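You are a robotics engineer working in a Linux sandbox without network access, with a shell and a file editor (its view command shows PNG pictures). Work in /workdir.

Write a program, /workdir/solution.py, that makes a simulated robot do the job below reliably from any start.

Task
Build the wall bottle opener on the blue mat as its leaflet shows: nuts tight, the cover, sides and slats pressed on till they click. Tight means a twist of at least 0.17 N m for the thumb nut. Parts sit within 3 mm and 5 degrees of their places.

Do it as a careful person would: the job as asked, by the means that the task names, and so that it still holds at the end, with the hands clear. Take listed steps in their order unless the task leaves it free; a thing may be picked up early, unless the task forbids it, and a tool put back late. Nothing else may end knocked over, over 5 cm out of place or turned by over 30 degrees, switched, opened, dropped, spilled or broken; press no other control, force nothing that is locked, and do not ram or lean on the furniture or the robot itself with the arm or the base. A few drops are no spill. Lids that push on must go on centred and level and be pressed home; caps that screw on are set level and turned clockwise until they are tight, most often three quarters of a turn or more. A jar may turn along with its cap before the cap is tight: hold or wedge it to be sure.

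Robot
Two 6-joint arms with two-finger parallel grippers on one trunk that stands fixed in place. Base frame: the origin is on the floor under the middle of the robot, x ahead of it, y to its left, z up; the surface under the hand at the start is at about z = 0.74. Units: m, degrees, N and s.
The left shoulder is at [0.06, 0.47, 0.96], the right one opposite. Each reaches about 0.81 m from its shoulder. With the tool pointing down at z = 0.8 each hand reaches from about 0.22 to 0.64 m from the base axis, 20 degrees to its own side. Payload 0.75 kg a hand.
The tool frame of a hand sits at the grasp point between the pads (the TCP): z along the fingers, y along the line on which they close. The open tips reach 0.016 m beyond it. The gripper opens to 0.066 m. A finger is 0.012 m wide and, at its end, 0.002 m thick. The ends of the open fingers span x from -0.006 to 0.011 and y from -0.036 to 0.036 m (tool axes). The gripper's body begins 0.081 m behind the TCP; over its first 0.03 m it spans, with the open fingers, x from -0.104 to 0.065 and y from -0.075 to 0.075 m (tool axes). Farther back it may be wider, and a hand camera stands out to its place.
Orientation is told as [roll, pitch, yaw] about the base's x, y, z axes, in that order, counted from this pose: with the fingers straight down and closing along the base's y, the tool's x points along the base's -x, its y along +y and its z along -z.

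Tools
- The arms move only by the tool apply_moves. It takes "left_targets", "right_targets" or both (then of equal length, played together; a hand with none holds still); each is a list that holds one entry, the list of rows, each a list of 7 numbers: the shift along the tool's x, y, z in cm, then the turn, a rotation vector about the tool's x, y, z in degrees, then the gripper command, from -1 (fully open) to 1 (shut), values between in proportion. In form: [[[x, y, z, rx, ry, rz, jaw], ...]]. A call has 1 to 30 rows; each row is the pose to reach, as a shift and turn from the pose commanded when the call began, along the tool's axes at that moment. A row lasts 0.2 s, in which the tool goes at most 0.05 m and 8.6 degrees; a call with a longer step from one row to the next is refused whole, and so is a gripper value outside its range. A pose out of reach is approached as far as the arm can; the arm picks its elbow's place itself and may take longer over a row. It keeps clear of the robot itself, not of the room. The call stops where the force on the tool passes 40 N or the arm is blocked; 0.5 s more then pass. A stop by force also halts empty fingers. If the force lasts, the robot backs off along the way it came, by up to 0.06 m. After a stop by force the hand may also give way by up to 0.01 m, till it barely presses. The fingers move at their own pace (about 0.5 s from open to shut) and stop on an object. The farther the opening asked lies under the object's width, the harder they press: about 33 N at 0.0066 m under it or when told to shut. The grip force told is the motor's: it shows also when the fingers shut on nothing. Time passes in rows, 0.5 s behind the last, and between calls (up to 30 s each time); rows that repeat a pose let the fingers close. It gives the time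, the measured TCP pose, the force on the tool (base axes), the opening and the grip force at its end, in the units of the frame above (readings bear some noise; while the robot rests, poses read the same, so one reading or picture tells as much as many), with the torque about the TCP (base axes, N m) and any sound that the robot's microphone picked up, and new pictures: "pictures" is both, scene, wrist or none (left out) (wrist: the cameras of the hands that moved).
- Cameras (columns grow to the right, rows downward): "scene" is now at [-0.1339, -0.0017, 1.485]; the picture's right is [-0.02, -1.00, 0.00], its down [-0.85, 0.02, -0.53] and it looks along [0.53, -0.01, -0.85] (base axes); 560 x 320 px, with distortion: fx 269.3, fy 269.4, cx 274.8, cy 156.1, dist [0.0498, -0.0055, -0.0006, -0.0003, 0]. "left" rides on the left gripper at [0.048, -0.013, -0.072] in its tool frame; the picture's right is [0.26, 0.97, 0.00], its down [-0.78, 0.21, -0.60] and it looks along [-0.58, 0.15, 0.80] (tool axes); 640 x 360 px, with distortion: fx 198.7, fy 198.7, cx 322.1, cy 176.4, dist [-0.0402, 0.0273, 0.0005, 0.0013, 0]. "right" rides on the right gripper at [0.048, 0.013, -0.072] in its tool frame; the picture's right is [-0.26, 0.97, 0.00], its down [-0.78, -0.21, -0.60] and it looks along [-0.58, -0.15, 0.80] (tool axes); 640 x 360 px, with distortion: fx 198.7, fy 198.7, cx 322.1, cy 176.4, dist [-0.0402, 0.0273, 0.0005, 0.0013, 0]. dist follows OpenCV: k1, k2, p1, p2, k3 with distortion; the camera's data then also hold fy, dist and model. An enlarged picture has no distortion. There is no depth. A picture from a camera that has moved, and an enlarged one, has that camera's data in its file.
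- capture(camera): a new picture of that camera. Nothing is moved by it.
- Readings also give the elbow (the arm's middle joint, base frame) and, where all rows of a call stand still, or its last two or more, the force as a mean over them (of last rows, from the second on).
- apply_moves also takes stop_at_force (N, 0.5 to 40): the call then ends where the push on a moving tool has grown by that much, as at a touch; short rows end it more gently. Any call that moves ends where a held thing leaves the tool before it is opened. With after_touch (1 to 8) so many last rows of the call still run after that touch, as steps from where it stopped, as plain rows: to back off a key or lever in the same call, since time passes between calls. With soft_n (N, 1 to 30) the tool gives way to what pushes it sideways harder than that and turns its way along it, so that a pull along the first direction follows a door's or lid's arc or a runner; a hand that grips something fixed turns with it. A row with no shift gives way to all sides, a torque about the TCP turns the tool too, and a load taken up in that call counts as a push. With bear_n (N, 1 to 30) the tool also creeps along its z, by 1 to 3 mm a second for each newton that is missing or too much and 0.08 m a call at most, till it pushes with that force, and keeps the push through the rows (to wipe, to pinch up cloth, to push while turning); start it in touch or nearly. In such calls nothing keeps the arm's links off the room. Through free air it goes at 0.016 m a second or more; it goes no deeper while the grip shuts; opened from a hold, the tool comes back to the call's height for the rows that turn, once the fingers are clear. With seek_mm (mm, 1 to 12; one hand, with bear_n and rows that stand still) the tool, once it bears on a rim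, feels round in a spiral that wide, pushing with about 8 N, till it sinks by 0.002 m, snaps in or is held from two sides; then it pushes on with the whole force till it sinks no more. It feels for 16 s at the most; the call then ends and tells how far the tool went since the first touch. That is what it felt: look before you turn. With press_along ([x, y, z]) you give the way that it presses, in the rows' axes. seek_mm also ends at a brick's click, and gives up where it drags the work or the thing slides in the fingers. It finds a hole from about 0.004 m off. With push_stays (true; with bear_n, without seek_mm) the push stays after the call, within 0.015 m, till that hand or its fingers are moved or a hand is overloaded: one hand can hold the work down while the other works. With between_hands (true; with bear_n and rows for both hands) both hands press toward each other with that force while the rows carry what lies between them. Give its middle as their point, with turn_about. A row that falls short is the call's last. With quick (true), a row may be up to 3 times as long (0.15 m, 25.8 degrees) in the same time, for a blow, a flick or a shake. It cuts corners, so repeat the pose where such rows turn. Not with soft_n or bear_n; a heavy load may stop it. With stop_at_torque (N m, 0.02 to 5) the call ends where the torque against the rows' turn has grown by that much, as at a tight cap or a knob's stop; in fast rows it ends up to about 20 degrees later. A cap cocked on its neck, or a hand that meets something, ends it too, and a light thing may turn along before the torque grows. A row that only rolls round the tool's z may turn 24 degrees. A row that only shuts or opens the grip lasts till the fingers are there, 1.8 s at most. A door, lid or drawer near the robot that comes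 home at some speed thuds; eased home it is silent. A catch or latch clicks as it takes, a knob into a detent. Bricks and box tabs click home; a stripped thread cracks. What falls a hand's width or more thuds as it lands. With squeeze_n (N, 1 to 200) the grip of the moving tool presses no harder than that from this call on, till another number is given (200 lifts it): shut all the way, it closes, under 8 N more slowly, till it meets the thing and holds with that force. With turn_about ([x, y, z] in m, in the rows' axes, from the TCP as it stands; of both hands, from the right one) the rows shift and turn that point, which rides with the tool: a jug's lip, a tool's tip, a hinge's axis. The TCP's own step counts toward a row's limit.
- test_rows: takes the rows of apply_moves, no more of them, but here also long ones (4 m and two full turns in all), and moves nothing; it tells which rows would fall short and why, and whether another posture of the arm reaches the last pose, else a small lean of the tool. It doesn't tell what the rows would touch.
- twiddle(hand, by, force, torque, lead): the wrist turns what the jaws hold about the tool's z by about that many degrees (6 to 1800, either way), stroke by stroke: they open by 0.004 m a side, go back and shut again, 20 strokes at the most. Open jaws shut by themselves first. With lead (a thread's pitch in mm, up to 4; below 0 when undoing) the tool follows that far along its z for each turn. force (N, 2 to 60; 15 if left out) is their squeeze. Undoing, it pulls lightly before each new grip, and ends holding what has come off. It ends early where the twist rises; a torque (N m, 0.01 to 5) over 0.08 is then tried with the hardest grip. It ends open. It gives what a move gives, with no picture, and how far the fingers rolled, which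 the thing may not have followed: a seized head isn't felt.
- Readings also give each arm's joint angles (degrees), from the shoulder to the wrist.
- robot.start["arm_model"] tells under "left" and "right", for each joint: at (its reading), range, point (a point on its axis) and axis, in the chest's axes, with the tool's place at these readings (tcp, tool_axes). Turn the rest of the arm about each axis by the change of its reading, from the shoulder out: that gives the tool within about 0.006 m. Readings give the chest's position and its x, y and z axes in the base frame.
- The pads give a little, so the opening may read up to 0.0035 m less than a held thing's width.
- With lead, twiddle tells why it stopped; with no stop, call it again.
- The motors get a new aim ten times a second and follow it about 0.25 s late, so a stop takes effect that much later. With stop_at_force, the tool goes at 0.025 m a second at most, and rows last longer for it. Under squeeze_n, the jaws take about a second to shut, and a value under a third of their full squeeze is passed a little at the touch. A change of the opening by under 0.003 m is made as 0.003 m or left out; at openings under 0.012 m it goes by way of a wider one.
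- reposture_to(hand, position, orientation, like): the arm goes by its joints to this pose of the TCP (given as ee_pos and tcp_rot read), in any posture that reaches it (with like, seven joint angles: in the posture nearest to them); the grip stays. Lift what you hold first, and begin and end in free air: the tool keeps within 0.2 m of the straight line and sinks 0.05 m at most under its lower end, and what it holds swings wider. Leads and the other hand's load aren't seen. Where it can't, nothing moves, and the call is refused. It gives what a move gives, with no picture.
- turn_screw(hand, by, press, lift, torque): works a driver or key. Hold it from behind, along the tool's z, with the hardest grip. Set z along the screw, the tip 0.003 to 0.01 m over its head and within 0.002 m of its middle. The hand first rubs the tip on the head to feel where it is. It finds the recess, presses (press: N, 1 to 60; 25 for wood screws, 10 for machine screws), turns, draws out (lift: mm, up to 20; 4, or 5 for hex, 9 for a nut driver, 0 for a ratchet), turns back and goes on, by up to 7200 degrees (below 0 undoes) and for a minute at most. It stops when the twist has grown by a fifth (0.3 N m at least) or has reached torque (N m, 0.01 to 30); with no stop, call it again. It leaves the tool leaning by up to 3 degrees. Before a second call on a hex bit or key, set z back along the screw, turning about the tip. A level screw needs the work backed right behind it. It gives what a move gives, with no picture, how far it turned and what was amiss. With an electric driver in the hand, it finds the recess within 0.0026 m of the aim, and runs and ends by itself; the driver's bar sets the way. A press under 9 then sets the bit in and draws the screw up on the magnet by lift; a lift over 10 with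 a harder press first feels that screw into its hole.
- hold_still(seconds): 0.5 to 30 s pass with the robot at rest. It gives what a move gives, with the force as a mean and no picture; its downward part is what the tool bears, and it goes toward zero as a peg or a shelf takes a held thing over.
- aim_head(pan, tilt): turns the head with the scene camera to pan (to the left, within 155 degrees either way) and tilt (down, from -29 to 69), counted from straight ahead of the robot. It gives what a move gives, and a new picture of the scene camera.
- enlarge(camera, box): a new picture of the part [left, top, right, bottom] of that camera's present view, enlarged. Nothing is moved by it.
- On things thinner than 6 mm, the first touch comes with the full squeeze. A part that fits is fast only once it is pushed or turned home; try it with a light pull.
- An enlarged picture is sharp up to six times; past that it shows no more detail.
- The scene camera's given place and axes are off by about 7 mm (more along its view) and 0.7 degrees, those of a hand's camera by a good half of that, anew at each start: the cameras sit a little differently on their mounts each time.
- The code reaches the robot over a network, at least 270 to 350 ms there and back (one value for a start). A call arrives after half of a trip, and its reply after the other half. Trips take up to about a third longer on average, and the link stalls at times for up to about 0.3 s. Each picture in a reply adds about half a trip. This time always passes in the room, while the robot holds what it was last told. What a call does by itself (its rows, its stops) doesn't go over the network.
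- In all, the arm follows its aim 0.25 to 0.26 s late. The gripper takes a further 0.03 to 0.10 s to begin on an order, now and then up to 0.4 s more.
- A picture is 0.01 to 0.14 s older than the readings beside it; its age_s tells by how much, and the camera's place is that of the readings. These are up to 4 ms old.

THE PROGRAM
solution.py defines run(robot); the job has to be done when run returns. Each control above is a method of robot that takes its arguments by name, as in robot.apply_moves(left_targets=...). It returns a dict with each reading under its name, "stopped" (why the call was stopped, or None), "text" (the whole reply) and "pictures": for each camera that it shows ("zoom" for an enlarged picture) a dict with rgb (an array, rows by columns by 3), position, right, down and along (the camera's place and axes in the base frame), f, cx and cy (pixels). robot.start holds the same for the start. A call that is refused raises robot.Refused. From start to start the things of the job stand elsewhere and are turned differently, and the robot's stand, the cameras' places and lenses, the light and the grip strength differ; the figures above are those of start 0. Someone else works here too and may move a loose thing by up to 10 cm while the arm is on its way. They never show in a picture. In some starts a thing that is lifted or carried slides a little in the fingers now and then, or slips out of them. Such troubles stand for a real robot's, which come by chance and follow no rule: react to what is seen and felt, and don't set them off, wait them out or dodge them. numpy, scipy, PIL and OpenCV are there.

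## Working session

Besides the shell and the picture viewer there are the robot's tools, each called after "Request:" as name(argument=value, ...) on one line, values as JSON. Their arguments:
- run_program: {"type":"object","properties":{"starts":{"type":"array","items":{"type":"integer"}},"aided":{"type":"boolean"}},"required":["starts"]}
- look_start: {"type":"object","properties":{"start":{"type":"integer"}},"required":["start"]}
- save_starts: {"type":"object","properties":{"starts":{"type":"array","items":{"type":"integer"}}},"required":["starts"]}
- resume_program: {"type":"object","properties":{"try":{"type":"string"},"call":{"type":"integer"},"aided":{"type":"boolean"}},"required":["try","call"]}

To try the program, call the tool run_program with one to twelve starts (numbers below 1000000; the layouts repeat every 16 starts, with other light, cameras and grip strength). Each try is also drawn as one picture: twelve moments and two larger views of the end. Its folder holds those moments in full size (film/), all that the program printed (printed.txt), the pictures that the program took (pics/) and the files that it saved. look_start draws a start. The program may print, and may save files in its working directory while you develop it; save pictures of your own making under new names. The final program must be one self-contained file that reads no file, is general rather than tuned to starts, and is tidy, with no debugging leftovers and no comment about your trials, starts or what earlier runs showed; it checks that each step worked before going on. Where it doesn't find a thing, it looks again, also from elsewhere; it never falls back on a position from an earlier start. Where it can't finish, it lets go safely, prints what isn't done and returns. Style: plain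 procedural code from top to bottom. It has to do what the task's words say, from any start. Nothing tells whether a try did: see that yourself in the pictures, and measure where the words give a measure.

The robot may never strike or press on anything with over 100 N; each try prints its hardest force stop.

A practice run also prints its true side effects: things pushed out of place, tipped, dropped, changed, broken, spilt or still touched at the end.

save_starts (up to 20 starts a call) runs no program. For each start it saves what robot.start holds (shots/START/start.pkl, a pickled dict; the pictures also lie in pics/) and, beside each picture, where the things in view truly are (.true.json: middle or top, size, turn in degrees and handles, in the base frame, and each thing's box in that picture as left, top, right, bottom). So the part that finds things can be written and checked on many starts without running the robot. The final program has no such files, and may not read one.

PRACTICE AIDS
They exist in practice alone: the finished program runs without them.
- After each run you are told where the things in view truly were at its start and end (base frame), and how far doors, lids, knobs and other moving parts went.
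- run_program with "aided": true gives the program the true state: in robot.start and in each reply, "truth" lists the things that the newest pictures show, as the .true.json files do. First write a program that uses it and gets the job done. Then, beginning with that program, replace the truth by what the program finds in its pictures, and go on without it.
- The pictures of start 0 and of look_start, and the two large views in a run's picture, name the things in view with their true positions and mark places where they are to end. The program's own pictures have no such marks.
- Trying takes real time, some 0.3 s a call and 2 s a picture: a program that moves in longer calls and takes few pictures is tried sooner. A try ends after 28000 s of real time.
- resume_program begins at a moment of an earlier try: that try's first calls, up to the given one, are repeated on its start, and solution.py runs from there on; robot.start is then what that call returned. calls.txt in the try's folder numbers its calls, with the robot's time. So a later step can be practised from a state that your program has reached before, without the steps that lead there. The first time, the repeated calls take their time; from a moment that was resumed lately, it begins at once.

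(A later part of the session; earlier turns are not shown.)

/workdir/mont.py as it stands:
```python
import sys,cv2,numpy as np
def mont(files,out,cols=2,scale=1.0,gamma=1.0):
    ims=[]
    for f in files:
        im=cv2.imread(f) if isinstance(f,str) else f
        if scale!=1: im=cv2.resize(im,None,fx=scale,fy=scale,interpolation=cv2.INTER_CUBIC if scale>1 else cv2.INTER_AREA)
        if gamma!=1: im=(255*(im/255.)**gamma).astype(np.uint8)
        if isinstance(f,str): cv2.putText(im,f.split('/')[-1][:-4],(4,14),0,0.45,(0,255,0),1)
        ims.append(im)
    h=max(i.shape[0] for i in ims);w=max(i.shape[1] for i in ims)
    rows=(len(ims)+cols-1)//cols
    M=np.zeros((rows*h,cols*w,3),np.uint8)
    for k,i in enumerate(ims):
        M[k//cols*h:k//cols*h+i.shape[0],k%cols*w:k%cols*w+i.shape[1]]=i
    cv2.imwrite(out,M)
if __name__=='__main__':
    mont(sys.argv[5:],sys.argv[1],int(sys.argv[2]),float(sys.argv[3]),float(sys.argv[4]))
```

```bash
cd /workdir; cat src/g_skills.py
```

```text
# ---------------------------------------------------------------- getting about and keeping track

HOMES = {'left': pose(DOWN, (0.25, 0.42, 1.05)), 'right': pose(DOWN, (0.25, -0.42, 1.05))}
KINDS = ('side', 'side', 'bottom', 'plinth', 'opener', 'slat', 'slat', 'cover', 'nut', 'nut', 'slug')
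# Views for a hand's camera: the fingertips' place from the mat's middle, turn and lean. These are the
# left hand's; the right hand's are their mirror images.
FIRST_VIEWS = [((-0.14, 0.1, 0.17), 0, 0), ((-0.12, 0.08, 0.1), -50, 25), ((-0.1, 0.05, 0.09), -100, 30)]
MORE_VIEWS = [((-0.2, 0.05, 0.13), -90, 25), ((-0.03, 0.12, 0.12), 0, 30), ((-0.04, 0.16, 0.14), 40, 30), ((-0.2, 0.16, 0.15), 20, 0)]


def travel_to(job, arm, joints):
    path = plan_way(job, arm, joints)
    if path is None and joint_margin(joints_for(arm, raised(grip_pose(arm), 0.03))) > 0:
        move(arm, raised(grip_pose(arm), 0.03))
        path = plan_way(job, arm, joints)
    return path is not None and not follow(arm, path)['stopped']


def go_home(job, arm):
    home = joints_at(arm['hand'], HOMES[arm['hand']])
    return np.abs(arm['joints'] - home).max() < 4 * DEG or travel_to(job, arm, home)


def travel(job, arm, goal):
    """Takes the fingers to a pose in free air, after the other arm has made room."""
    return all(go_home(job, other) for other in job['arms'] if other is not arm) and travel_to(job, arm, joints_for(arm, goal))


def go_to_view(job, arm, view):
    """Takes the hand to a view, or as near to it as the arm reaches with ease."""
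    (x, y, z), turn, lean = view
    side = 1 if arm['hand'] == 'left' else -1
    for back, aside in ((0, 0), (0.02, 0.04), (0.04, 0.08), (0.06, 0.12), (0.08, 0.16)):
        goal = hand_pose(carry(job['bench']['pose'], np.array([x - back, (y + aside) * side, z])), turn * side * DEG, lean * DEG)
        if reach_costs(arm, goal) + room_costs(arm, goal[None], FULL_OPENING, things(job))[0] < 3:
            return travel(job, arm, goal)
    return False


def missing(job):
    kinds = list(KINDS)
    for part in job['parts']:
        kinds.remove(part['kind'])
    return kinds


def find_missing(job, picture, screens=(), fallen=False):
    """Looks for each part whose place isn't known; for one that may have fallen, also tipped or propped up."""
    least = 0.56 if fallen and screens else 0.47
    for kind in missing(job):
        found = [search(job, picture, kind, [*things(job), *screens], tipped, propped, 0.68 if propped else least)
                 for tipped, propped in ((0, 0), *FALLS[kind] * fallen)]
        part = max(filter(None, found), key=lambda body: body['merit'] + 0.05 * (body is found[0]), default=None)
        if part is not None:
            job['parts'].append(dict(part, state='loose', askew=UNCHECKED if fallen else 0.1 * DEG))


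def look_for_parts(job, arm, fallen=False):
    picture = look(job, arm)
    if picture is not None:
        find_missing(job, picture, [fingers_of(arm)], fallen)


def look_round(job, views, fallen=False):
    """Looks for the missing parts with the hands' cameras."""
    for arm, view in itertools.product(job['arms'], views):
        if missing(job) and go_to_view(job, arm, view):
            look_for_parts(job, arm, fallen)


def stands_there(job, picture, part):
    trial = dict(part)
    fine_fit([picture], [trial], things(job, part), [mover([trial], spread(0.002, 0.0005, 0, DEG))])
    return trial['seen'] <= 12 or merit_of(job, picture, trial, things(job, part)) > 0.3


def follow_board(job, picture):
    """Brings the board, with what is built on it, up to the picture; if it has left its place, it is looked for all round."""
    board, built = job['board'], assembly(job)

    def fit_from(frame):
        trial = [dict(body, pose=frame @ invert(board['pose']) @ body['pose']) for body in built]
        group = mover(trial, spread(0.006, 0, 0, 1.5 * DEG))
        rough_fit(picture, trial, [], group)
        return fine_fit([picture], trial, things(job, *built), [group])[0], trial
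    fits = [fit_from(board['pose'])]
    if fits[0][0] < 0.6 and (found := search(job, picture, 'board', [], least=0.3)):
        found = refit(picture, found, BOARD_SHIFTS)['pose']
        turn = yaw_of(found) + np.pi * (found[:3, 0] @ board['pose'][:3, 0] < 0)
        fits.append(fit_from(flat(*found[:2, 3], board['pose'][2, 3], turn)))
    match, fitted = max(fits, key=lambda fit: fit[0])
    for body, new in zip(built, fitted if match > 0.4 else built):
        body['pose'] = new['pose']
    board['stirred'] = True


def survey(job, lost=None):
    """Checks from above that all is where it was, and finds anew what isn't, first of all the lost part."""
    job['parts'] = [part for part in job['parts'] if part is not lost]
    for arm in job['arms']:
        go_home(job, arm)
    picture = overview(job, carry(job['bench']['pose'], grid(*AREA, 0.04).reshape(-1, 3)))
    job['overviews'][1:] = [picture]
    follow_board(job, picture)
    find_missing(job, picture, fallen=True)
    job['parts'] = [part for part in job['parts'] if part['state'] != 'loose' or stands_there(job, picture, part)]
    find_missing(job, picture, fallen=True)
    look_round(job, FIRST_VIEWS + MORE_VIEWS, fallen=True)


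def get_ready(job):
    """Finds the board and the parts, and lets each arm learn its errors. Returns whether the board was found."""
    for arm in job['arms']:
        reposture(arm, joints_at(arm['hand'], HOMES[arm['hand']]))
    for pan, tilt in ((3, 50), (-6, 56), (10, 44)):
        job['robot'].aim_head(pan=pan, tilt=tilt)
        picture = overview(job, np.array([(x, y, TABLE) for x in (0.23, 0.74) for y in (-0.34, 0.44)]))
        given = picture['pose']
        if find_bench(job, picture):
            break
    else:
        return False
    job['scene fix'] = picture['pose'] @ invert(given)
    job['board'].update(stirred=False, start=job['board']['pose'])
    find_missing(job, picture)
    for arm, view in itertools.product(job['arms'], FIRST_VIEWS):
        if go_to_view(job, arm, view):
            if np.array_equal(arm['fingers'], np.eye(4)):
                measure_fingers(arm)
            look_for_parts(job, arm)
    look_round(job, MORE_VIEWS)
    job['overviews'], job['first places'] = [picture], [(part['kind'], middle_of(part)) for part in job['parts']]
    return True


# ---------------------------------------------------------------- picking up and putting down

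def squared(grip, kind):
    """The part's pose in the tool's frame once the fingers have squared it and drawn it to their middle."""
    axes = grip[:3, :3]
    faces = np.cross(axes[:, 2], np.cross((0, 1, 0), axes[:, 2])) if kind in ROUND else axes[:, np.abs(axes[1]).argmax()]
    turn = rotation(np.cross(faces * np.sign(faces[1]), (0, 1, 0)) * (abs(faces[1]) > np.cos(15 * DEG)))
    grip = pose(turn, TIP - turn @ TIP) @ grip
    middle = SHAPES[kind]['middle'] if abs(axes[1, 2]) > 0.9 else KNOB
    return pose(place=(0, -carry(grip, middle)[1], 0)) @ grip


def holds(arm, width):
    return width - 0.0045 < arm['gap'] < width + 0.002


def let_go(arm):
    """Opens the fingers and lifts them clear."""
    set_opening(arm, min(FULL_OPENING, arm['gap'] + 0.01))
    arm['held'] = None
    move(arm, backed(grip_pose(arm), HOVER))


def take_hold(job, plan):
    """Looks at a thing from close by, and shuts the fingers on it. Returns whether they hold it."""
    arm, body = plan['arm'], plan['part']
    arm['opening'], expected = plan['opening'], body['pose']
    if not travel(job, arm, backed(body['pose'] @ plan['grasp'], HOVER)):
        return False
    if look(job, arm, body, body is not job['board']) is None:
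        job['sought in vain'].append((body['kind'], middle_of(body)))
        return False
    corners = body['shape']['corners']
    if np.abs(carry(expected, corners) - carry(body['pose'], corners)).max() > 0.006:
        plan['outdated'] = True
        return False
    goal = body['pose'] @ plan['grasp']
    for _ in range(3):
        move(arm, backed(goal, 0.012))
        move(arm, goal, 0.003)
        off = difference(goal, grip_pose(arm))
        if size(off[:2]) < 0.0025 and abs(off[2]) < 0.002:
            break
    if size(off[:3]) < 0.005:
        for opening in [*np.arange(plan['opening'], plan['width'] + 0.004, -0.012)[1:], 0]:
            set_opening(arm, opening)
        if holds(arm, plan['width']) or 'any hold' in plan and arm['gap'] > 0.008:
            return True
        set_opening(arm, plan['opening'])
    move(arm, backed(goal, HOVER))
    return False


def pick_up(job, plan):
    arm, part = plan['arm'], plan['part']
    if not take_hold(job, plan):
        return False
    part.update(state='held', grip=squared(invert(grip_pose(arm)) @ part['pose'], part['kind']), width=arm['gap'] + 0.001)
    part['came from'] = plan['goal'] if 'any hold' in plan else part['pose']
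    arm.update(held=part, clicked=False)
    move(arm, backed(grip_pose(arm), HOVER))
    return holds(arm, part['width'])


def seen_well(job, arm):
    """Looks, twice if need be, till the picture agrees with what is known of the board and the held part."""
    return any(look(job, arm) is not None for _ in range(2))


def carry_to(job, arm, goal):
    """Carries the held part to this pose. Returns whether it is still held, and seen well there."""
    part = arm['held']
    return travel(job, arm, goal @ invert(part['grip'])) and holds(arm, part['width']) and seen_well(job, arm)


def put_down(job, arm, rest):
    """Sets the held part down at a free place. Returns whether it is seen there afterwards."""
    part = arm['held']
    if not carry_to(job, arm, raised(rest, HOVER)):
        return False
    if clearance(arm, (rest @ invert(part['grip']))[None], part['width'], things(job))[1][0] < 0:
        return False
    move(arm, raised(rest, 0.01) @ invert(part['grip']))
    move(arm, rest @ invert(part['grip']), 0.002)
    if (grip_pose(arm) @ part['grip'])[2, 3] > rest[2, 3] + 0.0015:
        bear(arm, rest @ invert(part['grip']), 2)
    if (grip_pose(arm) @ part['grip'])[2, 3] > rest[2, 3] + 0.005:
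        job['blocked rests'].append(rest[:3, 3])
        move(arm, raised(grip_pose(arm), 0.02))
        return False
    part.update(state='loose', pose=rest, askew=CHECKED)
    let_go(arm)
    return look(job, arm, part) is not None


def free_hand(job, arm):
    """Empties a hand: at a free place if it can, else just over what is under it. Returns whether the part's place is known."""
    part = arm['held']
    if holds(arm, part['width']):
        rest = best_rest(arm, part, [part['came from'], *rests(job, part)], things(job))
        if rest is not None and put_down(job, arm, rest):
            return True
    if arm['held'] is not None and holds(arm, part['width']):
        points = np.vstack([carry(part['grip'], part['shape']['corners']), *gripper_points(arm['hand'], arm['gap'])])
        way = flat(0, 0, 0) - np.arange(0, 0.2, 0.002)[:, None, None] * np.outer((0, 0, 1, 0), (0, 0, 0, 1))
        room = distance(placed(way @ grip_pose(arm), points), things(job)).min(1)
        move(arm, way[np.argmax(room < 0.003)] @ grip_pose(arm))
    if arm['held'] is not None:
        part['state'] = 'loose'
        let_go(arm)
    return False


def slide_board(job, plan):
    """Drags the board by a handle, with a pull that grows while it lags. Returns whether it is then seen near its goal."""
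    arm, board = plan['arm'], job['board']
    if not take_hold(job, plan):
        return False
    grasp = invert(board['pose']) @ grip_pose(arm)
    way = np.array(between(board['pose'], plan['goal'], 0.001, 0.2 * DEG)) @ grasp
    tips, pull, reached = placed(way, TIP[None])[:, 0, :2], np.zeros(2), 0
    for _ in range(14 + len(way) // 4):
        ahead = min(reached + 7, len(way) - 1)
        stopped = bear(arm, way[ahead], 3, 3, pull)['stopped']
        tip = carry(grip_pose(arm), TIP)[:2]
        pull, reached = pull + 280 * (tips[ahead] - tip), np.linalg.norm(tips - tip, axis=1).argmin()
        job['log']('pull', pull, reached, len(way), (tips[ahead] - tip) * 1e3)
        if stopped or size(tips[-1] - tip) < 0.0015 or size(pull) > 24 or not holds(arm, plan['width']):
            break
    ease(arm)
    frame = grip_pose(arm) @ invert(grasp)
    frame = flat(*frame[:2, 3], board['pose'][2, 3], yaw_of(frame))
    for body in assembly(job)[::-1]:
        body['pose'] = frame @ invert(board['pose']) @ body['pose']
    board['stirred'] = True
    let_go(arm)
    return look(job, arm, board, False) is not None and size(difference(board['pose'], plan['goal'])[:2]) < 0.012


def ease(arm):
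    """Takes the load off an arm that is in touch."""
    return follow(arm, np.linspace(arm['target'], arm['joints'], 4)[1:], free=False)


# ---------------------------------------------------------------- fitting the parts

# The height over its place at which a part meets its studs, ring, groove or pegs.
ENTRY = {'plinth': 0.029, 'opener': 0.019, 'nut': 0.014, 'slug': 0.008, 'cover': 0.008, 'bottom': 0.008, 'side': 0.0093, 'slat': 0.009}
CLICKING = ('cover', 'side', 'slat')
HALF_TONGUE = {'bottom': 0.036, 'side': 0.03}
# Where a fingertip can press on a part (mm).
TOPS = {'plinth': ((-25, 0, 10), (25, 0, 10)), 'opener': ((-34, 0, 5), (34, 0, 5)), 'slug': ((0, 0, 20),),
        'cover': ((0, 0, 26),), 'bottom': ((0, 0, 49),), 'side': ((0, 0, 52),), 'slat': ((0, 0, 10), (0, -30, 10), (0, 30, 10))}
TOUCH = 4
# The height over its place at which a nut meets the thread, and the twist at which a stroke ends.
THREAD, TIGHTENING = 0.006, 0.22
CLEAR_OF_NUT = 0.022


def held_at(job, part, offset):
    """The fingers' pose at which the held part has this pose in the frame of its place."""
    return job['board']['pose'] @ part['place'] @ offset @ invert(part['grip'])


def held_offset(job, arm):
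    return invert(job['board']['pose'] @ arm['held']['place']) @ grip_pose(arm) @ arm['held']['grip']


def outward(part):
    """Which way along its y a panel's place faces away from the board's middle."""
    return np.sign(part['place'][:2, 1] @ part['place'][:2, 3])


def stud_view(job, arm, over):
    """A pose for the held part near this one, at which the hand's camera sees much of the studs past it."""
    part, board = arm['held'], job['board']
    shifts = grid((-0.045, -0.045), (0.046, 0.046), 0.015).reshape(-1, 3)
    poses = board['pose'] @ pose(place=shifts) @ over
    grips = poses @ invert(part['grip'])
    costs = reach_costs(arm, grips) + room_costs(arm, grips, part['width'], things(job)) + CHANCE.uniform(0, 1, len(grips))
    fingers = fingers_of(arm)
    for number, (frame, grip) in enumerate(zip(poses, grips)):
        screens = [dict(part, pose=frame), dict(fingers, pose=grip), *assembly(job)[1:]]
        points = carry(invert(board['pose']), edge_samples(dict(arm['camera'], pose=grip @ arm['mount']), [board], screens)['point'])
        costs[number] += size(shifts[number]) / 0.03 - min(((points[:, 2] > 0.021) & (points[:, 0] < 0)).sum(), 28) / 4
    return poses[costs.argmin()]


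def approach(job, arm):
    """Brings the held part over its place, after a look from where it doesn't hide that place."""
    part, board = arm['held'], job['board']
    over = flat(0, 0.004 * outward(part), 0.05) if part['kind'] == 'side' else flat(0, 0, max(0.03, ENTRY[part['kind']] + 0.014))
    over = part['place'] @ over
    if not carry_to(job, arm, stud_view(job, arm, over) if part['kind'] in ('plinth', 'opener') else board['pose'] @ over):
        return False
    move(arm, board['pose'] @ over @ invert(part['grip']))
    return True


def feel_for(job, arm, spots, point=np.zeros(3), tilt=np.eye(3)):
    """Leads a point of the held part over these spots of its mouth, in light touch, till it sinks in."""
    part = arm['held']
    entry, trim = ENTRY[part['kind']], np.zeros(2)

    def with_point_at(spot, height):
        return held_at(job, part, pose(tilt, np.r_[spot, height] + point - tilt @ point))
    move(arm, with_point_at(spots[0], entry + 0.007))
    if not seen_well(job, arm):
        return False
    move(arm, with_point_at(spots[0], entry), 0.002)
    job['board']['stirred'] = True
    for count, spot in enumerate(spots):
        for _ in range(3):
            bear(arm, with_point_at(spot + trim, entry), TOUCH, 3)
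            place = carry(held_offset(job, arm), point) - point
            if place[2] < entry - 0.0025:
                return True
            miss = spot - place[:2]
            if size(miss) < 0.0008:
                break
            trim = np.clip(trim + np.clip(0.7 * miss, -0.0012, 0.0012), -0.004, 0.004)
        if count > 1 and place[2] < entry - 0.0017:
            return True
    return False


def catch_thread(job, arm):
    """Turns the held nut back and then clockwise under a light push, as far as the arm has room, so that its thread takes."""
    turns = np.arange(-10, 11) * 6 * DEG
    grips = held_at(job, arm['held'], flat(0, 0, THREAD + 0.001, turns))
    barred = turns[reach_costs(arm, grips) + room_costs(arm, grips, STROKE_OPENING, things(job)) > 7]
    last, first = max(barred[barred < 0], default=-np.inf), min(barred[barred > 0], default=np.inf)
    arc = grips[(turns > last) & (turns < min(first, max(last, turns[0]) + 64 * DEG))]
    for grip in [*arc[-1:], *arc[::-2], arc[0]]:
        bear(arm, grip, TOUCH, 4)


def lower_onto(job, arm):
    """Puts the held part over its studs, ring or pegs and lowers it. Returns whether it went in."""
    part = arm['held']
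    turns = np.arange(12) * 1.15
    spots = np.vstack([(0, 0), np.linspace(0.0012, 0.003, 12)[:, None] * np.column_stack([np.cos(turns), np.sin(turns)])])
    if not feel_for(job, arm, spots):
        return False
    drop, height = DROP.get(part['kind'], 0), held_offset(job, arm)[2, 3]
    if part['kind'] == 'nut':
        bear(arm, held_at(job, part, flat(0, 0, THREAD + 0.001)), TOUCH)
    else:
        for level in np.append(np.arange(height, drop + 0.005, -0.006), min(height, drop + 0.003)):
            bear(arm, held_at(job, part, flat(0, 0, level)), 2.5)
    if part['kind'] in CLICKING:
        ease(arm)
    sunk = ENTRY['nut'] - 0.003 if part['kind'] == 'nut' else min(drop + 0.005, ENTRY[part['kind']] - 0.0015)
    return (look(job, arm) is not None or sits_well(part)) and held_offset(job, arm)[2, 3] < sunk


def hook_into(job, arm):
    """Puts one end of the held panel into its groove, draws it up to the groove's end and levels it.

    Returns whether both ends went in.
    """
    part = arm['held']
    end = 1 if carry(invert(part['grip']), TIP)[0] > 0 else -1
    corners = np.outer((end, -end), (HALF_TONGUE[part['kind']], 0, 0))
    spots = np.array([(-3 * end, y * outward(part)) for y in (2, 0.8, 0, -0.8, -1.5, 0, 1.5, 2.5, 0, -2.5)]) * MM
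    if not feel_for(job, arm, spots, corners[0], about(1, 4.5 * DEG * end)):
        return False
    for _ in range(3):
        if not seen_well(job, arm):
            return False
        low, high = carry(held_offset(job, arm), corners) - corners
        if max(low[2], high[2]) < ENTRY[part['kind']] - 0.0015:
            bear(arm, held_at(job, part, flat(0, 0, max(low[2], 0.002))), TOUCH - 1)
            return True
        if low[2] > ENTRY[part['kind']] - 0.0015:
            return False
        job['board']['stirred'] = True
        slope = np.arcsin((high[2] - low[2]) / size(corners[0] * 2))
        for share in (1, 1, 0.6, 0.2, -0.3):
            tilt = about(1, share * slope * end)
            spot = np.array([0.0025 * end, 0, ENTRY[part['kind']] - 0.003])
            bear(arm, held_at(job, part, pose(tilt, spot + corners[0] - tilt @ corners[0])), TOUCH - 1, 3)
    return False


def push_down(arm, goal, forces=(8, 13, 18, 23, 28, 32)):
    """Pushes down ever harder till something clicks, and eases off."""
    for force in forces:
        if arm['clicked'] or bear(arm, goal, force, 5)['stopped']:
            break
    ease(arm)


def press_on(job, part, top):
    """Presses a part home with the shut fingertips. Returns the arm that did; or None."""
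    point = np.array(top) * MM + UP * 0.009
    plan = plan_touch(job, carry(part['pose'], point))
    if plan is None:
        return None
    arm, goal = plan
    touch = invert(part['pose']) @ goal
    if not travel(job, arm, raised(goal, HOVER)):
        return None
    look(job, arm)
    arm.update(opening=0, clicked=False)
    move(arm, raised(part['pose'] @ touch, 0.01))
    move(arm, part['pose'] @ touch, 0.002)
    push_down(arm, raised(part['pose'] @ touch, -0.005), *[] if part['kind'] in CLICKING else [(3, 7)])
    move(arm, raised(part['pose'] @ touch, HOVER))
    set_opening(arm, STROKE_OPENING)
    return arm


def screw_stroke(arm, grips):
    """Turns a nut through these poses of the fingers, and goes back open; over the nut if they have lost it.

    Returns whether it was held, and whether the twist ended the stroke.
    """
    width, path = GRASPS['nut'][2] * MM, joints_for(arm, grips)
    if size(difference(grip_pose(arm), grips[0])[:2]) > 0.004:
        move(arm, raised(grip_pose(arm), max(0, grips[0][2, 3] + CLEAR_OF_NUT - grip_pose(arm)[2, 3])))
        move(arm, raised(grips[0], CLEAR_OF_NUT))
    move(arm, grips[0])
    set_opening(arm, 0)
    arm['target'] = arm['joints']
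    stopped = holds(arm, width) and 'torque' in str(follow(arm, path[1:], free=False, stop_at_torque=TIGHTENING)['stopped'])
    held = holds(arm, width)
    set_opening(arm, STROKE_OPENING)
    if not held:
        move(arm, raised(grip_pose(arm), CLEAR_OF_NUT))
        path = joints_for(arm, raised(grips, CLEAR_OF_NUT))
    back = path[np.abs(path - arm['joints']).sum(1).argmin()::-2]
    follow(arm, np.vstack([back[1:], path[0]]), quick=True)
    return held, stopped and held


def screw_tight(job, nut):
    """Turns a nut down its stud, till the twist has ended two strokes or the fingers have long been sliding
    round it. Returns whether it got so far and the nut is seen down."""
    stroke = plan_stroke(job, nut)
    if stroke is None:
        return False
    arm, turns, lean = stroke
    arm['opening'] = STROKE_OPENING
    if not travel(job, arm, raised(hand_pose(nut_centre(job, nut), turns[0], lean), HOVER)):
        return False
    height, down, stops, misses, turned_down = height_over_place(job, arm, nut, THREAD), False, 0, 0, 0
    for count in range(1, int(4500 * DEG / np.ptp(turns))):
        centre = nut_centre(job, nut) - UP * (0.0015 if down else 0)
        held, stopped = screw_stroke(arm, hand_pose(centre, turns, lean))
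        if stopped or not held or count % 3 == 0:
            height = height_over_place(job, arm, nut, THREAD)
        down = height is not None and height < 0.0015
        stops, misses = stops + (stopped and down), misses + (not held or stopped and not down)
        turned_down += np.ptp(turns) * (held and down)
        tight = stops == 2 or turned_down > 1000 * DEG
        job['log']('stroke', count, held, stopped, height)
        if tight or misses == 4:
            break
    move(arm, raised(grip_pose(arm), HOVER))
    return tight and in_place(job, arm, nut)


def height_over_place(job, arm, part, lift=0.0):
    """Looks how far the highest end of a part that was let go stands over its place; None if it isn't seen there."""
    place = job['board']['pose'] @ part['place']
    part.update(state='set', lift=lift, pose=raised(place, lift / 2))
    job['board']['stirred'] = True
    seen = look(job, arm, part) is not None
    place, corners = job['board']['pose'] @ part['place'], part['shape']['corners']
    off, part['pose'] = carry(part['pose'], corners) - carry(place, corners), place
    job['log']('over place', off.max(0) * 1e3, off.min(0) * 1e3)
    return off[:, 2].max() if seen else None


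def in_place(job, arm, part, lift=0.0):
    """Looks, if need be from farther up too, whether a part sits at its place or up to the lift over it."""
    height = height_over_place(job, arm, part, lift + 0.002)
    if height is None and joint_margin(joints_for(arm, raised(grip_pose(arm), 0.025))) > 0:
        move(arm, raised(grip_pose(arm), 0.025))
        height = height_over_place(job, arm, part, lift + 0.002)
    return height is not None and height < 0.0023 + lift


def fit_part(job, arm):
    """Fits the held part. Returns whether it has clicked home or is seen at its place afterwards."""
    part = arm['held']
    kind = part['kind']
    for _ in range(3):
        if not approach(job, arm):
            return False
        if hook_into(job, arm) if kind in SLOTTED else lower_onto(job, arm):
            break
        ease(arm)
        move(arm, raised(grip_pose(arm), 0.02))
    else:
        return False
    if kind == 'nut':
        catch_thread(job, arm)
    push_down(arm, raised(grip_pose(arm), -0.003), *[] if kind in CLICKING else [()])
    let_go(arm)
    if kind == 'nut':
        return in_place(job, arm, part, THREAD + 0.002)
    for top in TOPS[kind] * 2:
        seen = in_place(job, arm, part)
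        if arm['clicked'] if kind in CLICKING else seen:
            return True
        arm = press_on(job, part, top) or arm
    return seen or in_place(job, arm, part)
```

```bash
cd /workdir; cat src/d_arms.py; cat exp.py; cat lg.sh
```

```text
# ---------------------------------------------------------------- the arms

DOWN = np.diag([-1.0, 1.0, -1.0])
FLANGE = about(1, np.pi / 2)
SHOULDERS = {'left': np.array([0.06, 0.47, 0.96]), 'right': np.array([0.06, -0.47, 0.96])}
UPPER_ARM, FOREARM, HAND = np.array([0.05955, 0, 0.3]), 0.3, 0.19974
FULL_OPENING = 0.066
TIP = np.array([0, 0, 0.013])
JOINT_RANGE = np.array([(-170, -40, 24, -168, 10, -170), (170, 68, 160, 168, 120, 170)]) * DEG
# How far each joint's command leads its reading when it turns backward and forward.
PLAY = np.array([(-0.3, -2.0, -1.1, -0.15, -0.25, -0.3), (0.33, -0.55, -0.15, 0.25, 0.15, 0.3)]) * DEG
STIFFNESS = np.array([100, 230, 265, 67, 70, 20])
# An arm's errors: joint offsets, sag, the shoulder's place, and a lasting and a passing twist of the tool.
ERROR_SIZES = np.r_[np.array([1.5, 1.5, 1.5, 2.5, 2, 1.5, 0.4, 0.4, 0.6]) * DEG, 0.018, 0.013, 0.004,
                    [0.005] * 3, [0.6 * DEG] * 3, [0.0012] * 3, [0.25 * DEG] * 3]


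def arm_at(hand, joints):
    """The tool's pose and the elbow's place at these joint angles."""
    waist, shoulder, elbow, roll, pitch, twist = np.moveaxis(joints, -1, 0)
    fore = about(2, waist) @ about(1, shoulder + elbow - np.pi / 2)
    last = fore @ about(0, roll) @ about(1, pitch) @ about(0, twist)
    middle = SHOULDERS[hand] + about(2, waist) @ about(1, shoulder) @ UPPER_ARM
    return pose(last @ FLANGE, middle + FOREARM * fore[..., 0] + HAND * last[..., 0]), middle


def joints_at(hand, tool):
    x, y, z = np.moveaxis(tool[..., :3, 3] - HAND * tool[..., :3, 2] - SHOULDERS[hand], -1, 0)
    upper, span = size(UPPER_ARM), np.sqrt(x * x + y * y + z * z)
    waist, slope = np.arctan2(y, x), np.arctan2(np.hypot(x, y), z)
    rise, drop = [np.arccos(np.clip((a * a + span ** 2 - b * b) / (2 * a * span), -1, 1)) for a, b in ((upper, FOREARM), (FOREARM, upper))]
    shoulder = slope - rise - np.arctan2(UPPER_ARM[0], UPPER_ARM[2])
    wrist = about(1, np.pi / 2 - slope - drop) @ about(2, -waist) @ tool[..., :3, :3] @ FLANGE.T
    return np.stack([waist, shoulder, slope + drop - shoulder, np.arctan2(wrist[..., 1, 0], -wrist[..., 2, 0]),
                     np.arccos(np.clip(wrist[..., 0, 0], -1, 1)), np.arctan2(wrist[..., 0, 1], wrist[..., 0, 2])], -1)


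def joint_errors(joints, error):
    _, shoulder, elbow, roll, pitch, _ = np.moveaxis(joints, -1, 0)
    fore = shoulder + elbow
    levers = np.stack([np.sin(shoulder) + np.sin(fore) - 1.5, np.sin(fore) - 0.9, np.sin(fore + pitch * np.cos(roll)) / 2], -1)
    return error[:6] + (2 * levers * error[6:9]) @ np.eye(6)[[1, 2, 4]]


def tool_error(error):
    return twisted(np.eye(4), error[12:18] + error[18:])


def true_tool(arm, joints, error):
    """Where the tool that carries the camera truly is at these readings."""
    return pose(place=error[9:12]) @ arm_at(arm['hand'], joints + joint_errors(joints, error))[0] @ tool_error(error)


def grip_pose(arm):
    return true_tool(arm, arm['joints'], arm['error']) @ arm['fingers']


def joints_for(arm, grip):
    """The readings at which the fingers truly have this pose."""
    error = arm['error']
    true = joints_at(arm['hand'], pose(place=-error[9:12]) @ grip @ invert(tool_error(error) @ arm['fingers']))
    joints = true
    for _ in range(3):
        joints = true - joint_errors(joints, error)
    return joints


def joint_margin(joints):
    return np.minimum(joints - JOINT_RANGE[0], JOINT_RANGE[1] - joints).min(-1)


def read_pose(reply, hand):
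    turn = Rotation.from_euler('xyz', reply[hand + '_tcp_rot'], degrees=True).as_matrix()
    return pose(turn @ DOWN, reply[hand + '_ee_pos'])


def make_arm(robot, hand):
    tool, camera = read_pose(robot.start, hand), picture_of(robot.start['pictures'][hand])
    return {'robot': robot, 'hand': hand, 'aim': tool, 'joints': joints_at(hand, tool), 'seen at': joints_at(hand, tool),
            'angles': robot.start[hand + '_joint angles'], 'opening': FULL_OPENING, 'gap': FULL_OPENING, 'play': PLAY.copy(),
            'error': np.zeros(24), 'doubt': np.diag(ERROR_SIZES ** 2), 'camera': camera, 'mount': invert(tool) @ camera['pose'],
            'fingers': np.eye(4), 'held': None, 'clicked': False, 'adrift': False}


def note(arm, reply):
    hand = arm['hand']
    arm.update(joints=joints_at(hand, read_pose(reply, hand)), gap=reply[hand + '_finger_gap'], angles=reply[hand + '_joint angles'])
    arm['clicked'] |= 'snap' in str(reply.get('heard'))
    if reply['stopped'] or any('out of reach' in key for key in reply):
        arm['aim'] = arm_at(hand, arm['joints'] + PLAY.mean(0))[0]
        arm.update(target=arm['joints'], adrift=True)
    return reply


def send(arm, aims, **options):
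    """Runs the rows that lead through these commanded poses."""
    jaw = float(np.clip(1 - 2 * arm['opening'] / FULL_OPENING, -1, 1))
    steps = invert(arm['aim']) @ np.array(aims)
    turns = Rotation.from_matrix(steps[:, :3, :3]).as_rotvec(degrees=True)
    rows = np.column_stack([steps[:, :3, 3] * 100, turns, np.full(len(steps), jaw)]).tolist()
    reply = arm['robot'].apply_moves(**{arm['hand'] + '_targets': [rows]}, **options)
    arm['aim'] = aims[-1]
    return note(arm, reply)


def between(start, end, step, turn=6 * DEG):
    """Poses along the straight way from start to end, without the start."""
    twist = difference(start, end)
    count = int(max(size(twist[:3]) / step, size(twist[3:]) / turn)) + 1
    return [twisted(start, twist * (k + 1) / count) for k in range(count)]


def follow(arm, path, free=True, **options):
    """Moves through a list of joint readings, with each joint's command leading by its play.

    In free air the play is measured anew on the way. Returns the last reply.
    """
    if free and arm['adrift']:
        regain_aim(arm)
    before = arm['joints'] if free else arm['target']
    travel = np.diff([before, *path], axis=0)
    share = np.clip(0.5 + travel * len(path) / (0.2 * DEG), 0, 1)
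    aims, last = [], arm['aim']
    for goal in arm_at(arm['hand'], np.array(path) + arm['play'][0] + share * np.diff(arm['play'], axis=0))[0]:
        aims += between(last, goal, 0.045, (20 if options.get('quick') else 8.4) * DEG)
        last = goal
    arm['target'] = path[-1]
    count = 10 if options.get('quick') else 21
    for first in range(0, len(aims), count):
        reply = send(arm, aims[first:first + count], **options)
        if reply['stopped']:
            return reply
    if free:
        lead = joints_at(arm['hand'], arm['aim']) - arm['joints']
        turned = np.abs(arm['joints'] - before) > 0.2 * DEG
        excess = lead - arm['play'][0] - share[-1] * (arm['play'][1] - arm['play'][0])
        arm['play'] = np.clip(arm['play'] + 0.25 * turned * excess, PLAY - 0.6 * DEG, PLAY + 0.6 * DEG)
    return reply


def move(arm, goal, step=0.005):
    """Takes the fingers straight to this pose."""
    return follow(arm, joints_for(arm, np.array(between(grip_pose(arm), goal, step))))


def bear(arm, goal, force, rows=4, pull=(0, 0)):
    """Leads the fingers to this pose while they push down on what they touch, and pull it along the table."""
    joints = joints_for(arm, goal)
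    tips = placed(arm_at(arm['hand'], joints + 1e-5 * np.eye(7, 6))[0], TIP[None])[:, 0]
    target = joints + (tips[:6] - tips[6]) / 1e-5 @ (*pull, -force) / STIFFNESS
    return follow(arm, np.linspace(arm['target'], target, rows + 1)[1:], free=False)


def set_opening(arm, opening, **options):
    arm['opening'] = opening
    return send(arm, [arm['aim']] * 2, **options)


def reposture(arm, joints):
    """Goes to these readings by the robot's own way, after which its commanded pose is known."""
    aim = arm_at(arm['hand'], joints + arm['play'].mean(0))[0]
    angles = Rotation.from_matrix(aim[:3, :3] @ DOWN).as_euler('xyz', degrees=True)
    reply = arm['robot'].reposture_to(hand=arm['hand'], position=aim[:3, 3].tolist(), orientation=angles.tolist(),
                                      like=list(arm['angles']))
    arm.update(aim=aim, target=joints, adrift=False)
    return note(arm, reply)


def regain_aim(arm):
    """Sets the commanded pose, which a stop leaves unknown, to where the arm stands. If refused, it stays unknown."""
    with contextlib.suppress(arm['robot'].Refused):
        reposture(arm, arm['joints'])


def age_errors(arm):
    """Forgets the passing part of the arm's error as far as it has moved since its last picture."""
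    kept = 0.97 * np.exp(-size((arm['joints'] - arm['seen at']) * (1, 1, 1, 0.4, 0.4, 0.3)) / (25 * DEG))
    scale = np.r_[np.ones(18), np.full(6, kept)]
    arm['error'] = arm['error'] * scale
    arm['doubt'] = arm['doubt'] * np.outer(scale, scale) + np.diag((1 - scale ** 2) * ERROR_SIZES ** 2)
    arm['seen at'] = arm['joints']


def tool_mover(arm, members, extra):
    """What rides on the tool, with the doubt that the arm's errors leave, and an extra share of their first doubt."""
    tool = true_tool(arm, arm['joints'], arm['error'])
    slopes = np.column_stack([difference(tool, true_tool(arm, arm['joints'], arm['error'] + 1e-5 * unit)) for unit in np.eye(24)]) / 1e-5
    prior = arm['doubt'] + np.diag((extra * ERROR_SIZES) ** 2)
    return dict(mover(members, np.linalg.cholesky(slopes @ prior @ slopes.T), tool[:3, 3]), slopes=slopes, prior=prior)


def learn_errors(arm, group):
    """Takes over what a fit has shown about the tool's pose."""
    gain = group['prior'] @ group['slopes'].T @ np.linalg.inv(group['twists']).T
    arm['error'] = arm['error'] + gain @ group['moved']
    arm['doubt'] = group['prior'] - gain @ (np.eye(6) - group['doubt']) @ gain.T


"""development harness: logs, truth comparison, overlays, checkpoints"""
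import sys,os; sys.path.insert(0,'/workdir')
import main
from main import *
from dbg import draw
from col import NAMES
import pickle,time,json,functools
cv2.setNumThreads(1)
np.set_printoptions(precision=1,suppress=True,linewidth=200)
ST={'truth':None,'n':0,'calls':0,'depth':0,'keep':0}
U=np.r_[[1e3]*3,[57.3]*3]
def tbodies(tr): return [{'kind':NAMES[t['name']],'c':np.array(t['centre']),'yaw':t['yaw'],'tilt':t['tilt']} for t in tr if t['name'] in NAMES]
def log(*a):
    with np.printoptions(precision=2):print(' '*ST['depth']+'#%d'%ST['calls'],*a,file=ST['f'],flush=True)
class Wrap:
    def __init__(s,r): s.r=r;s.start=r.start;s.Refused=r.Refused;s.log=open('replies.txt','w');ST['f']=open('log.txt','w')
    def __getattr__(s,n):
        f=getattr(s.r,n)
        def g(**k):
            r=f(**k);ST['calls']+=1
            if 'clock' in r:ST['last']=r
            if r.get('truth'):ST['truth']=r['truth']
            if 'clock' in r:ST['all']=[]
            ST['all']=ST.get('all',[])+list(r.get('truth') or [])
            if r.get('heard') or r.get('stopped') or any('reach' in x for x in r):log('!!',r.get('heard'),r.get('stopped'),[x for x in r if 'reach' in x])
            s.log.write('#%d %s %s\n%s\n'%(ST['calls'],n,{a:b for a,b in k.items() if 'targets' not in a},r['text'].split('truth')[0][:1500]));s.log.flush()
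            return r
        return g
def rel(job,body):
    T=tbodies(ST['truth'] or []);b=[t for t in T if t['kind']=='board'];c=[t for t in T if t['kind']==body['kind']]
    if not b or not c:return ''
    Bt=flat(*b[0]['c'][:2],TABLE+.002,b[0]['yaw']*DEG);Be=job['board']['pose']
    e=carry(invert(Be),middle_of(body));t=min(c,key=lambda t:size(carry(invert(Bt),t['c'])-e));tt=carry(invert(Bt),t['c'])
    return 'true %s err %s tilt %.0f/%.0f'%(np.round(tt*1e3),(e-tt)*1e3,np.degrees(np.arccos(np.clip(body["pose"][2,2],-1,1))),t['tilt'])
_look=main.look
def look(job,arm,target=None,close=True):
    r=_look(job,arm,target,close);pics,bodies,fitted,members,match,cam,n,good=job.pop('debug');ST['n']+=1
    F=[b for b in fitted if 'image' in b];S=[b for b in fitted if b.get('kind') in('fingers','surroundings')];B=[b for b in fitted if 'shape' in b and b['kind'] not in('fingers','surroundings')]
    cv2.imwrite('L%03d.jpg'%ST['n'],np.hstack([cv2.resize(draw(p,B,S),(640,360)) for p in F]))
    b=arm['held'] or target
    if ST['keep']:pickle.dump(dict(pics=[dict({k:p[k] for k in('pose','focal','centre','lens')},image=cv2.imencode('.png',p['image'].round().astype(np.uint8))[1]) for p in F],bodies=[{k:x.get(k) for k in('kind','pose','state')} for x in B],fingers=(S[0]['pose'],arm['gap']+.002*(arm['held'] is not None)),truth=ST['truth'],target=[i for i,x in enumerate(B) if b and x['kind']==b['kind'] and size(x['pose'][:3,3]-b['pose'][:3,3])<.002][:1]),open('L%03d.pkl'%ST['n'],'wb'))
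    o='' if b is None else '%s %.2f/%d w%.2f %s'%(b['kind'],b['match'],b['seen'],b['weakest'],rel(job,b))
    if arm['held'] is not None and 'place' in b:
        d=difference(np.eye(4),held_offset(job,arm))*U
        if size(d[:3])<60:o+=' at %s'%np.round(d,1)
    log('L%d'%ST['n'],'ok' if r is not None else 'BAD','x%d m%.2f brd %.2f/%d cam %.1f/%.1f'%(n,match,job['board']['match'],job['board']['seen'],*[size(x) for x in((cam['twists']@cam['moved'])*U).reshape(2,3)]),o)
    return r
main.look=look
def traced(name):
    f=getattr(main,name)
    def g(*a,**k):
        log(name,*[x for x in a if isinstance(x,str)]);ST['depth']+=1;r=f(*a,**k);ST['depth']-=1
        if r is False:log(name,'FALSE')
        return r
    setattr(main,name,g)
for n in'take_hold put_down slide_board catch_thread lower_onto hook_into push_down screw_tight survey press_on free_hand centre_board'.split():
    if hasattr(main,n):traced(n)
_bear=main.bear
def bear(arm,goal,force,*a,**k):
    r=_bear(arm,goal,force,*a,**k);job=ST['job'];p=arm['held']
    d=difference(np.eye(4),held_offset(job,arm)) if p is not None and 'place' in p else difference(goal,grip_pose(arm))
    log('  bear',force,np.round(d*U,1),r[arm['hand']+'_wrist_force']);return r
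main.bear=bear
_follow=main.follow
def follow(arm,path,free=True,**k):
    q=arm['joints'];pl=arm['play'].copy();r=_follow(arm,path,free,**k)
    if free and not r['stopped']:
        with open('moves.pkl','ab') as f:pickle.dump(dict(n=ST['calls'],hand=arm['hand'],q0=q,path=np.array(path),q=arm['joints'],aim=joints_at(arm['hand'],arm['aim']),play=pl,held=arm['held'] and arm['held']['kind'],F=r[arm['hand']+'_wrist_force']),f)
    return r
main.follow=follow
def save(job,name):
    j={k:v for k,v in job.items() if k not in('robot','debug','log')};j['arms']=[dict(a,robot=None) for a in job['arms']];j['overviews']=[{k:p[k] for k in('pose','focal','centre','lens','image')} for p in job['overviews']];pickle.dump(j,open(name,'wb'))
def load(robot,name):
    j=pickle.load(open(name,'rb'));j['robot']=robot;j['log']=log;j.setdefault('blocked rests',[]);j.setdefault('overviews',[]);j.setdefault('first places',[]);ST['job']=j
    for a in j['arms']:a['robot']=robot
    for b in things(j)+j['parts']:
        if b['kind'] in SHAPES:b['shape']=SHAPES[b['kind']]
    j['surroundings']['shape']=SURROUNDINGS
    return j
def new_job(robot):
    ST['job']=dict(make_job(robot),log=log);return ST['job']
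def steps(job,which,base=0):
    for i in which:
        save(job,'s%d_%d.pkl'%(i,base+ST['calls']));t=time.time();ok=main.do_step(job,*steps_for(job)[i]);ok and i in(7,10) and main.centre_board(job);print(i,STEPS[i][0],ok,'%.0fs'%(time.time()-t),end='; ',flush=True)
        if not ok:return False
    save(job,'s11_%d.pkl'%(base+ST['calls']));return True
def whole(robot,keep=0):
    job=new_job(Wrap(robot));ST['keep']=keep
    if not get_ready(job):print('NO BENCH');return
    log('MISSING',missing(job))
    steps(job,range(11))
    for a in job['arms']:go_home(job,a)
    import resource;print('cpu %.0f rss %d'%(time.process_time(),resource.getrusage(0).ru_maxrss>>10))

RNG=np.random.default_rng()
DROPS={}
_travel=main.travel
def travel(job,arm,goal):
    p=arm['held']
    if p is None or not DROPS.get(p['kind']) or not holds(arm,p['width']) or ST.get('lifted') is not p or not upright(p['pose']):return _travel(job,arm,goal)
    ST['lifted']=None
    for o in job['arms']:
        if o is not arm:go_home(job,o)
    path=plan_way(job,arm,joints_for(arm,goal))
    if path is None:return False
    DROPS[p['kind']]-=1;k=int(RNG.integers(0,len(path)));path=np.vstack([arm['joints'],path,[path[-1]]*5])
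    path[k:,4]+=RNG.uniform(-12,12)*DEG*(p['kind'] in ROUND);follow(arm,path[:k+1]);arm['opening']=min(.066,arm['gap']+.007);follow(arm,path[k+1:k+5]);set_opening(arm,0);log('INJECTED DROP',p['kind'],k,len(path)-6);return False
main.travel=travel
_pick=main.pick_up
def pick_up(job,plan):
    r=_pick(job,plan);ST['lifted']=plan['part'];arm=plan['arm'];k=plan['part']['kind']
    if r and ST.get('inj',0)<4 and RNG.random()<ST.get('p',{}).get(k,0):
        ST['inj']=ST.get('inj',0)+1
        if RNG.random()<.15:DROPS[k]=1;return r
        set_opening(arm,min(.066,arm['gap']+.007));set_opening(arm,0);log('INJECTED LIFT DROP',k);return False
    return r
main.pick_up=pick_up
_fm=main.find_missing
def find_missing(job,picture,screens=(),fallen=False):
    n=len(job['parts']);miss=missing(job)
    if fallen and miss:
        ST['nf']=ST.get('nf',0)+1
        pickle.dump(dict(pic=dict({k:picture[k] for k in('pose','focal','centre','lens')},image=cv2.imencode('.png',picture['image'].round().astype(np.uint8))[1]),bodies=[{k:x.get(k) for k in('kind','pose','state')} for x in things(job)],fingers=[(s['pose'],s['shape']) for s in screens],truth=ST['all'],missing=miss),open('F%03d.pkl'%ST['nf'],'wb'))
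    _fm(job,picture,screens,fallen)
    if fallen and miss:
        keep=ST['truth'];ST['truth']=ST['all']
        log('F%d'%ST['nf'],'hand' if screens else 'scene',miss,*['FOUND %s %.2f %s'%(b['kind'],b['merit'],rel(job,b)) for b in job['parts'][n:]]);ST['truth']=keep
main.find_missing=find_missing
def stress(robot,p=.2,nut=.35):
    ST['p']=dict({k:p for k in GRASPS},nut=nut);whole(robot,1)
def drops(robot,**which):
    job=new_job(Wrap(robot));ST['keep']=1;DROPS.update(which);main.screw_tight=lambda *a:True
    if not get_ready(job):print('NO BENCH');return
    steps(job,range(3))
    for a in job['arms']:go_home(job,a)
def raw_picture(p):
    from PIL import Image
    j=json.load(open(p[:-4]+'.json'));j['rgb']=np.array(Image.open(p).convert('RGB'));return picture_of(j)
def late_start(robot,folder,done,last):
    """goes on in an unaided try, with the first steps done"""
    r=Wrap(robot);r.start=dict(r.hold_still(seconds=.5),pictures={h:r.capture(camera=h)['pictures'][h] for h in HANDS})
    job=new_job(r);ST['keep']=1;fb=main.find_bench
    def find_bench(job,picture):
        ok=fb(job,picture)
        job['parts']=[dict(kind=k,shape=SHAPES[k],state='set',lift=0,place=p,pose=job['board']['pose']@p) for k,p in steps_for(job)[:done]]
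        return ok
    main.find_bench=find_bench;lr=main.look_round;main.look_round=lambda *a,**k:None
    get_ready(job);main.look_round=lr;log('MISSING',missing(job))
    p=joined([raw_picture('/workdir/%s/pics/%03d_zoom.png'%(folder,n)) for n in(5,6,7,8)]);p['pose']=job['scene fix']@p['pose'];job['overviews']=[p]
    job['parts']=[b for b in job['parts'] if b['kind']!=STEPS[done][0] or b['state']!='loose'];job['first places']=[x for x in job['first places'] if x[0]!=STEPS[done][0]]
    main.survey(job);steps(job,range(done,last+1))
    for a in job['arms']:go_home(job,a)
grep -v '  bear\|stroke\|pull\|over place\|take_hold$\|survey$\|free_hand\|push_down\|the commanded pose is now XX' $1/log.txt | sed 's/; the commanded pose.*//; s/array(//; s/  */ /g' | awk '!/L[0-9]+ ok .*[0-9] $/' | cut -c1-170
```

```bash
cd /workdir; sed -n 400,458p runs/046_start159/calls.txt | cut -c1-150 | tr '\n' ';'; ls runs/046_start159/pics | grep png | tail -100 | tr '\n' ' '
```

```text
400 760.7 s apply_moves;401 763.0 s apply_moves;402 763.3 s capture;403 763.8 s enlarge;404 765.2 s apply_moves;405 766.6 s apply_moves;406 769.9 s apply_moves;407 771.8 s apply_moves;408 774.0 s apply_moves;409 775.1 s apply_moves;410 776.7 s apply_moves;411 780.9 s apply_moves;412 782.3 s apply_moves;413 784.6 s apply_moves;414 785.6 s apply_moves;415 787.1 s apply_moves;416 790.8 s apply_moves;417 792.2 s apply_moves;418 793.3 s reposture_to;419 795.2 s apply_moves;420 795.5 s capture;421 796.0 s enlarge;422 797.3 s apply_moves;423 798.8 s apply_moves;424 803.7 s apply_moves;425 806.0 s apply_moves;426 808.3 s apply_moves;427 809.3 s apply_moves;428 810.8 s apply_moves;429 812.4 s apply_moves;430 813.9 s apply_moves;431 814.9 s reposture_to;432 816.2 s apply_moves;433 816.5 s capture;434 817.0 s enlarge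;435 819.7 s apply_moves;436 820.1 s capture;437 820.5 s enlarge;438 830.4 s apply_moves;439 832.3 s apply_moves;440 837.3 s apply_moves;441 837.7 s capture;442 838.2 s enlarge;443 842.0 s apply_moves;444 843.5 s apply_moves;445 844.9 s apply_moves;446 847.3 s apply_moves;447 852.6 s apply_moves;448 853.0 s capture;449 853.5 s enlarge;450 855.8 s apply_moves;451 857.3 s apply_moves;452 857.6 s capture;453 858.2 s enlarge;454 860.9 s apply_moves;455 862.4 s apply_moves;456 864.0 s apply_moves;457 864.4 s capture;458 864.9 s enlarge;285_left.png 286_zoom.png 289_left.png 290_zoom.png 299_left.png 300_zoom.png 303_left.png 304_zoom.png 309_left.png 310_zoom.png 321_left.png 322_zoom.png 324_left.png 325_zoom.png 343_left.png 344_zoom.png 361_left.png 362_zoom.png 379_left.png 380_zoom.png 397_left.png 398_zoom.png 414_left.png 416_zoom.png 432_left.png 433_zoom.png 450_left.png 451_zoom.png 469_left.png 470_zoom.png 482_left.png 483_zoom.png 485_left.png 486_zoom.png 491_right.png 492_zoom.png 498_right.png 499_zoom.png 502_right.png 503_zoom.png 507_right.png 508_zoom.png 512_right.png 513_zoom.png 517_right.png 518_zoom.png 525_right.png 526_zoom.png 529_right.png 530_zoom.png 540_right.png 541_zoom.png 550_right.png 551_zoom.png 553_right.png 554_zoom.png 556_scene.png 557_zoom.png 558_zoom.png 559_zoom.png 560_zoom.png 563_right.png 564_zoom.png 567_scene.png 568_zoom.png 569_zoom.png 570_zoom.png 571_zoom.png 573_left.png 576_left.png 591_left.png 594_scene.png 595_zoom.png 596_zoom.png 597_zoom.png 598_zoom.png 600_left.png 602_scene.png 603_zoom.png 604_zoom.png 605_zoom.png 606_zoom.png 608_left.png 610_scene.png 611_zoom.png 612_zoom.png 613_zoom.png 614_zoom.png 616_left.png 618_scene.png 619_zoom.png 620_zoom.png 621_zoom.png 622_zoom.png 623_scene.png 624_zoom.png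 625_zoom.png 626_zoom.png 627_zoom.png 629_left.png 
```

```bash
cd /workdir; export PYTHONPATH=.:$PYTHONPATH OMP_NUM_THREADS=1; P=runs/046_start159/pics; python3 mont.py /tmp/m.jpg 4 0.62 0.8 $P/491_right.png $P/492_zoom.png $P/498_right.png $P/499_zoom.png $P/502_right.png $P/503_zoom.png $P/507_right.png $P/508_zoom.png $P/512_right.png $P/513_zoom.png $P/517_right.png $P/518_zoom.png $P/525_right.png $P/526_zoom.png $P/529_right.png $P/530_zoom.png $P/540_right.png $P/541_zoom.png $P/550_right.png $P/551_zoom.png $P/553_right.png $P/554_zoom.png $P/563_right.png $P/564_zoom.png
```

```text
(no output)
```

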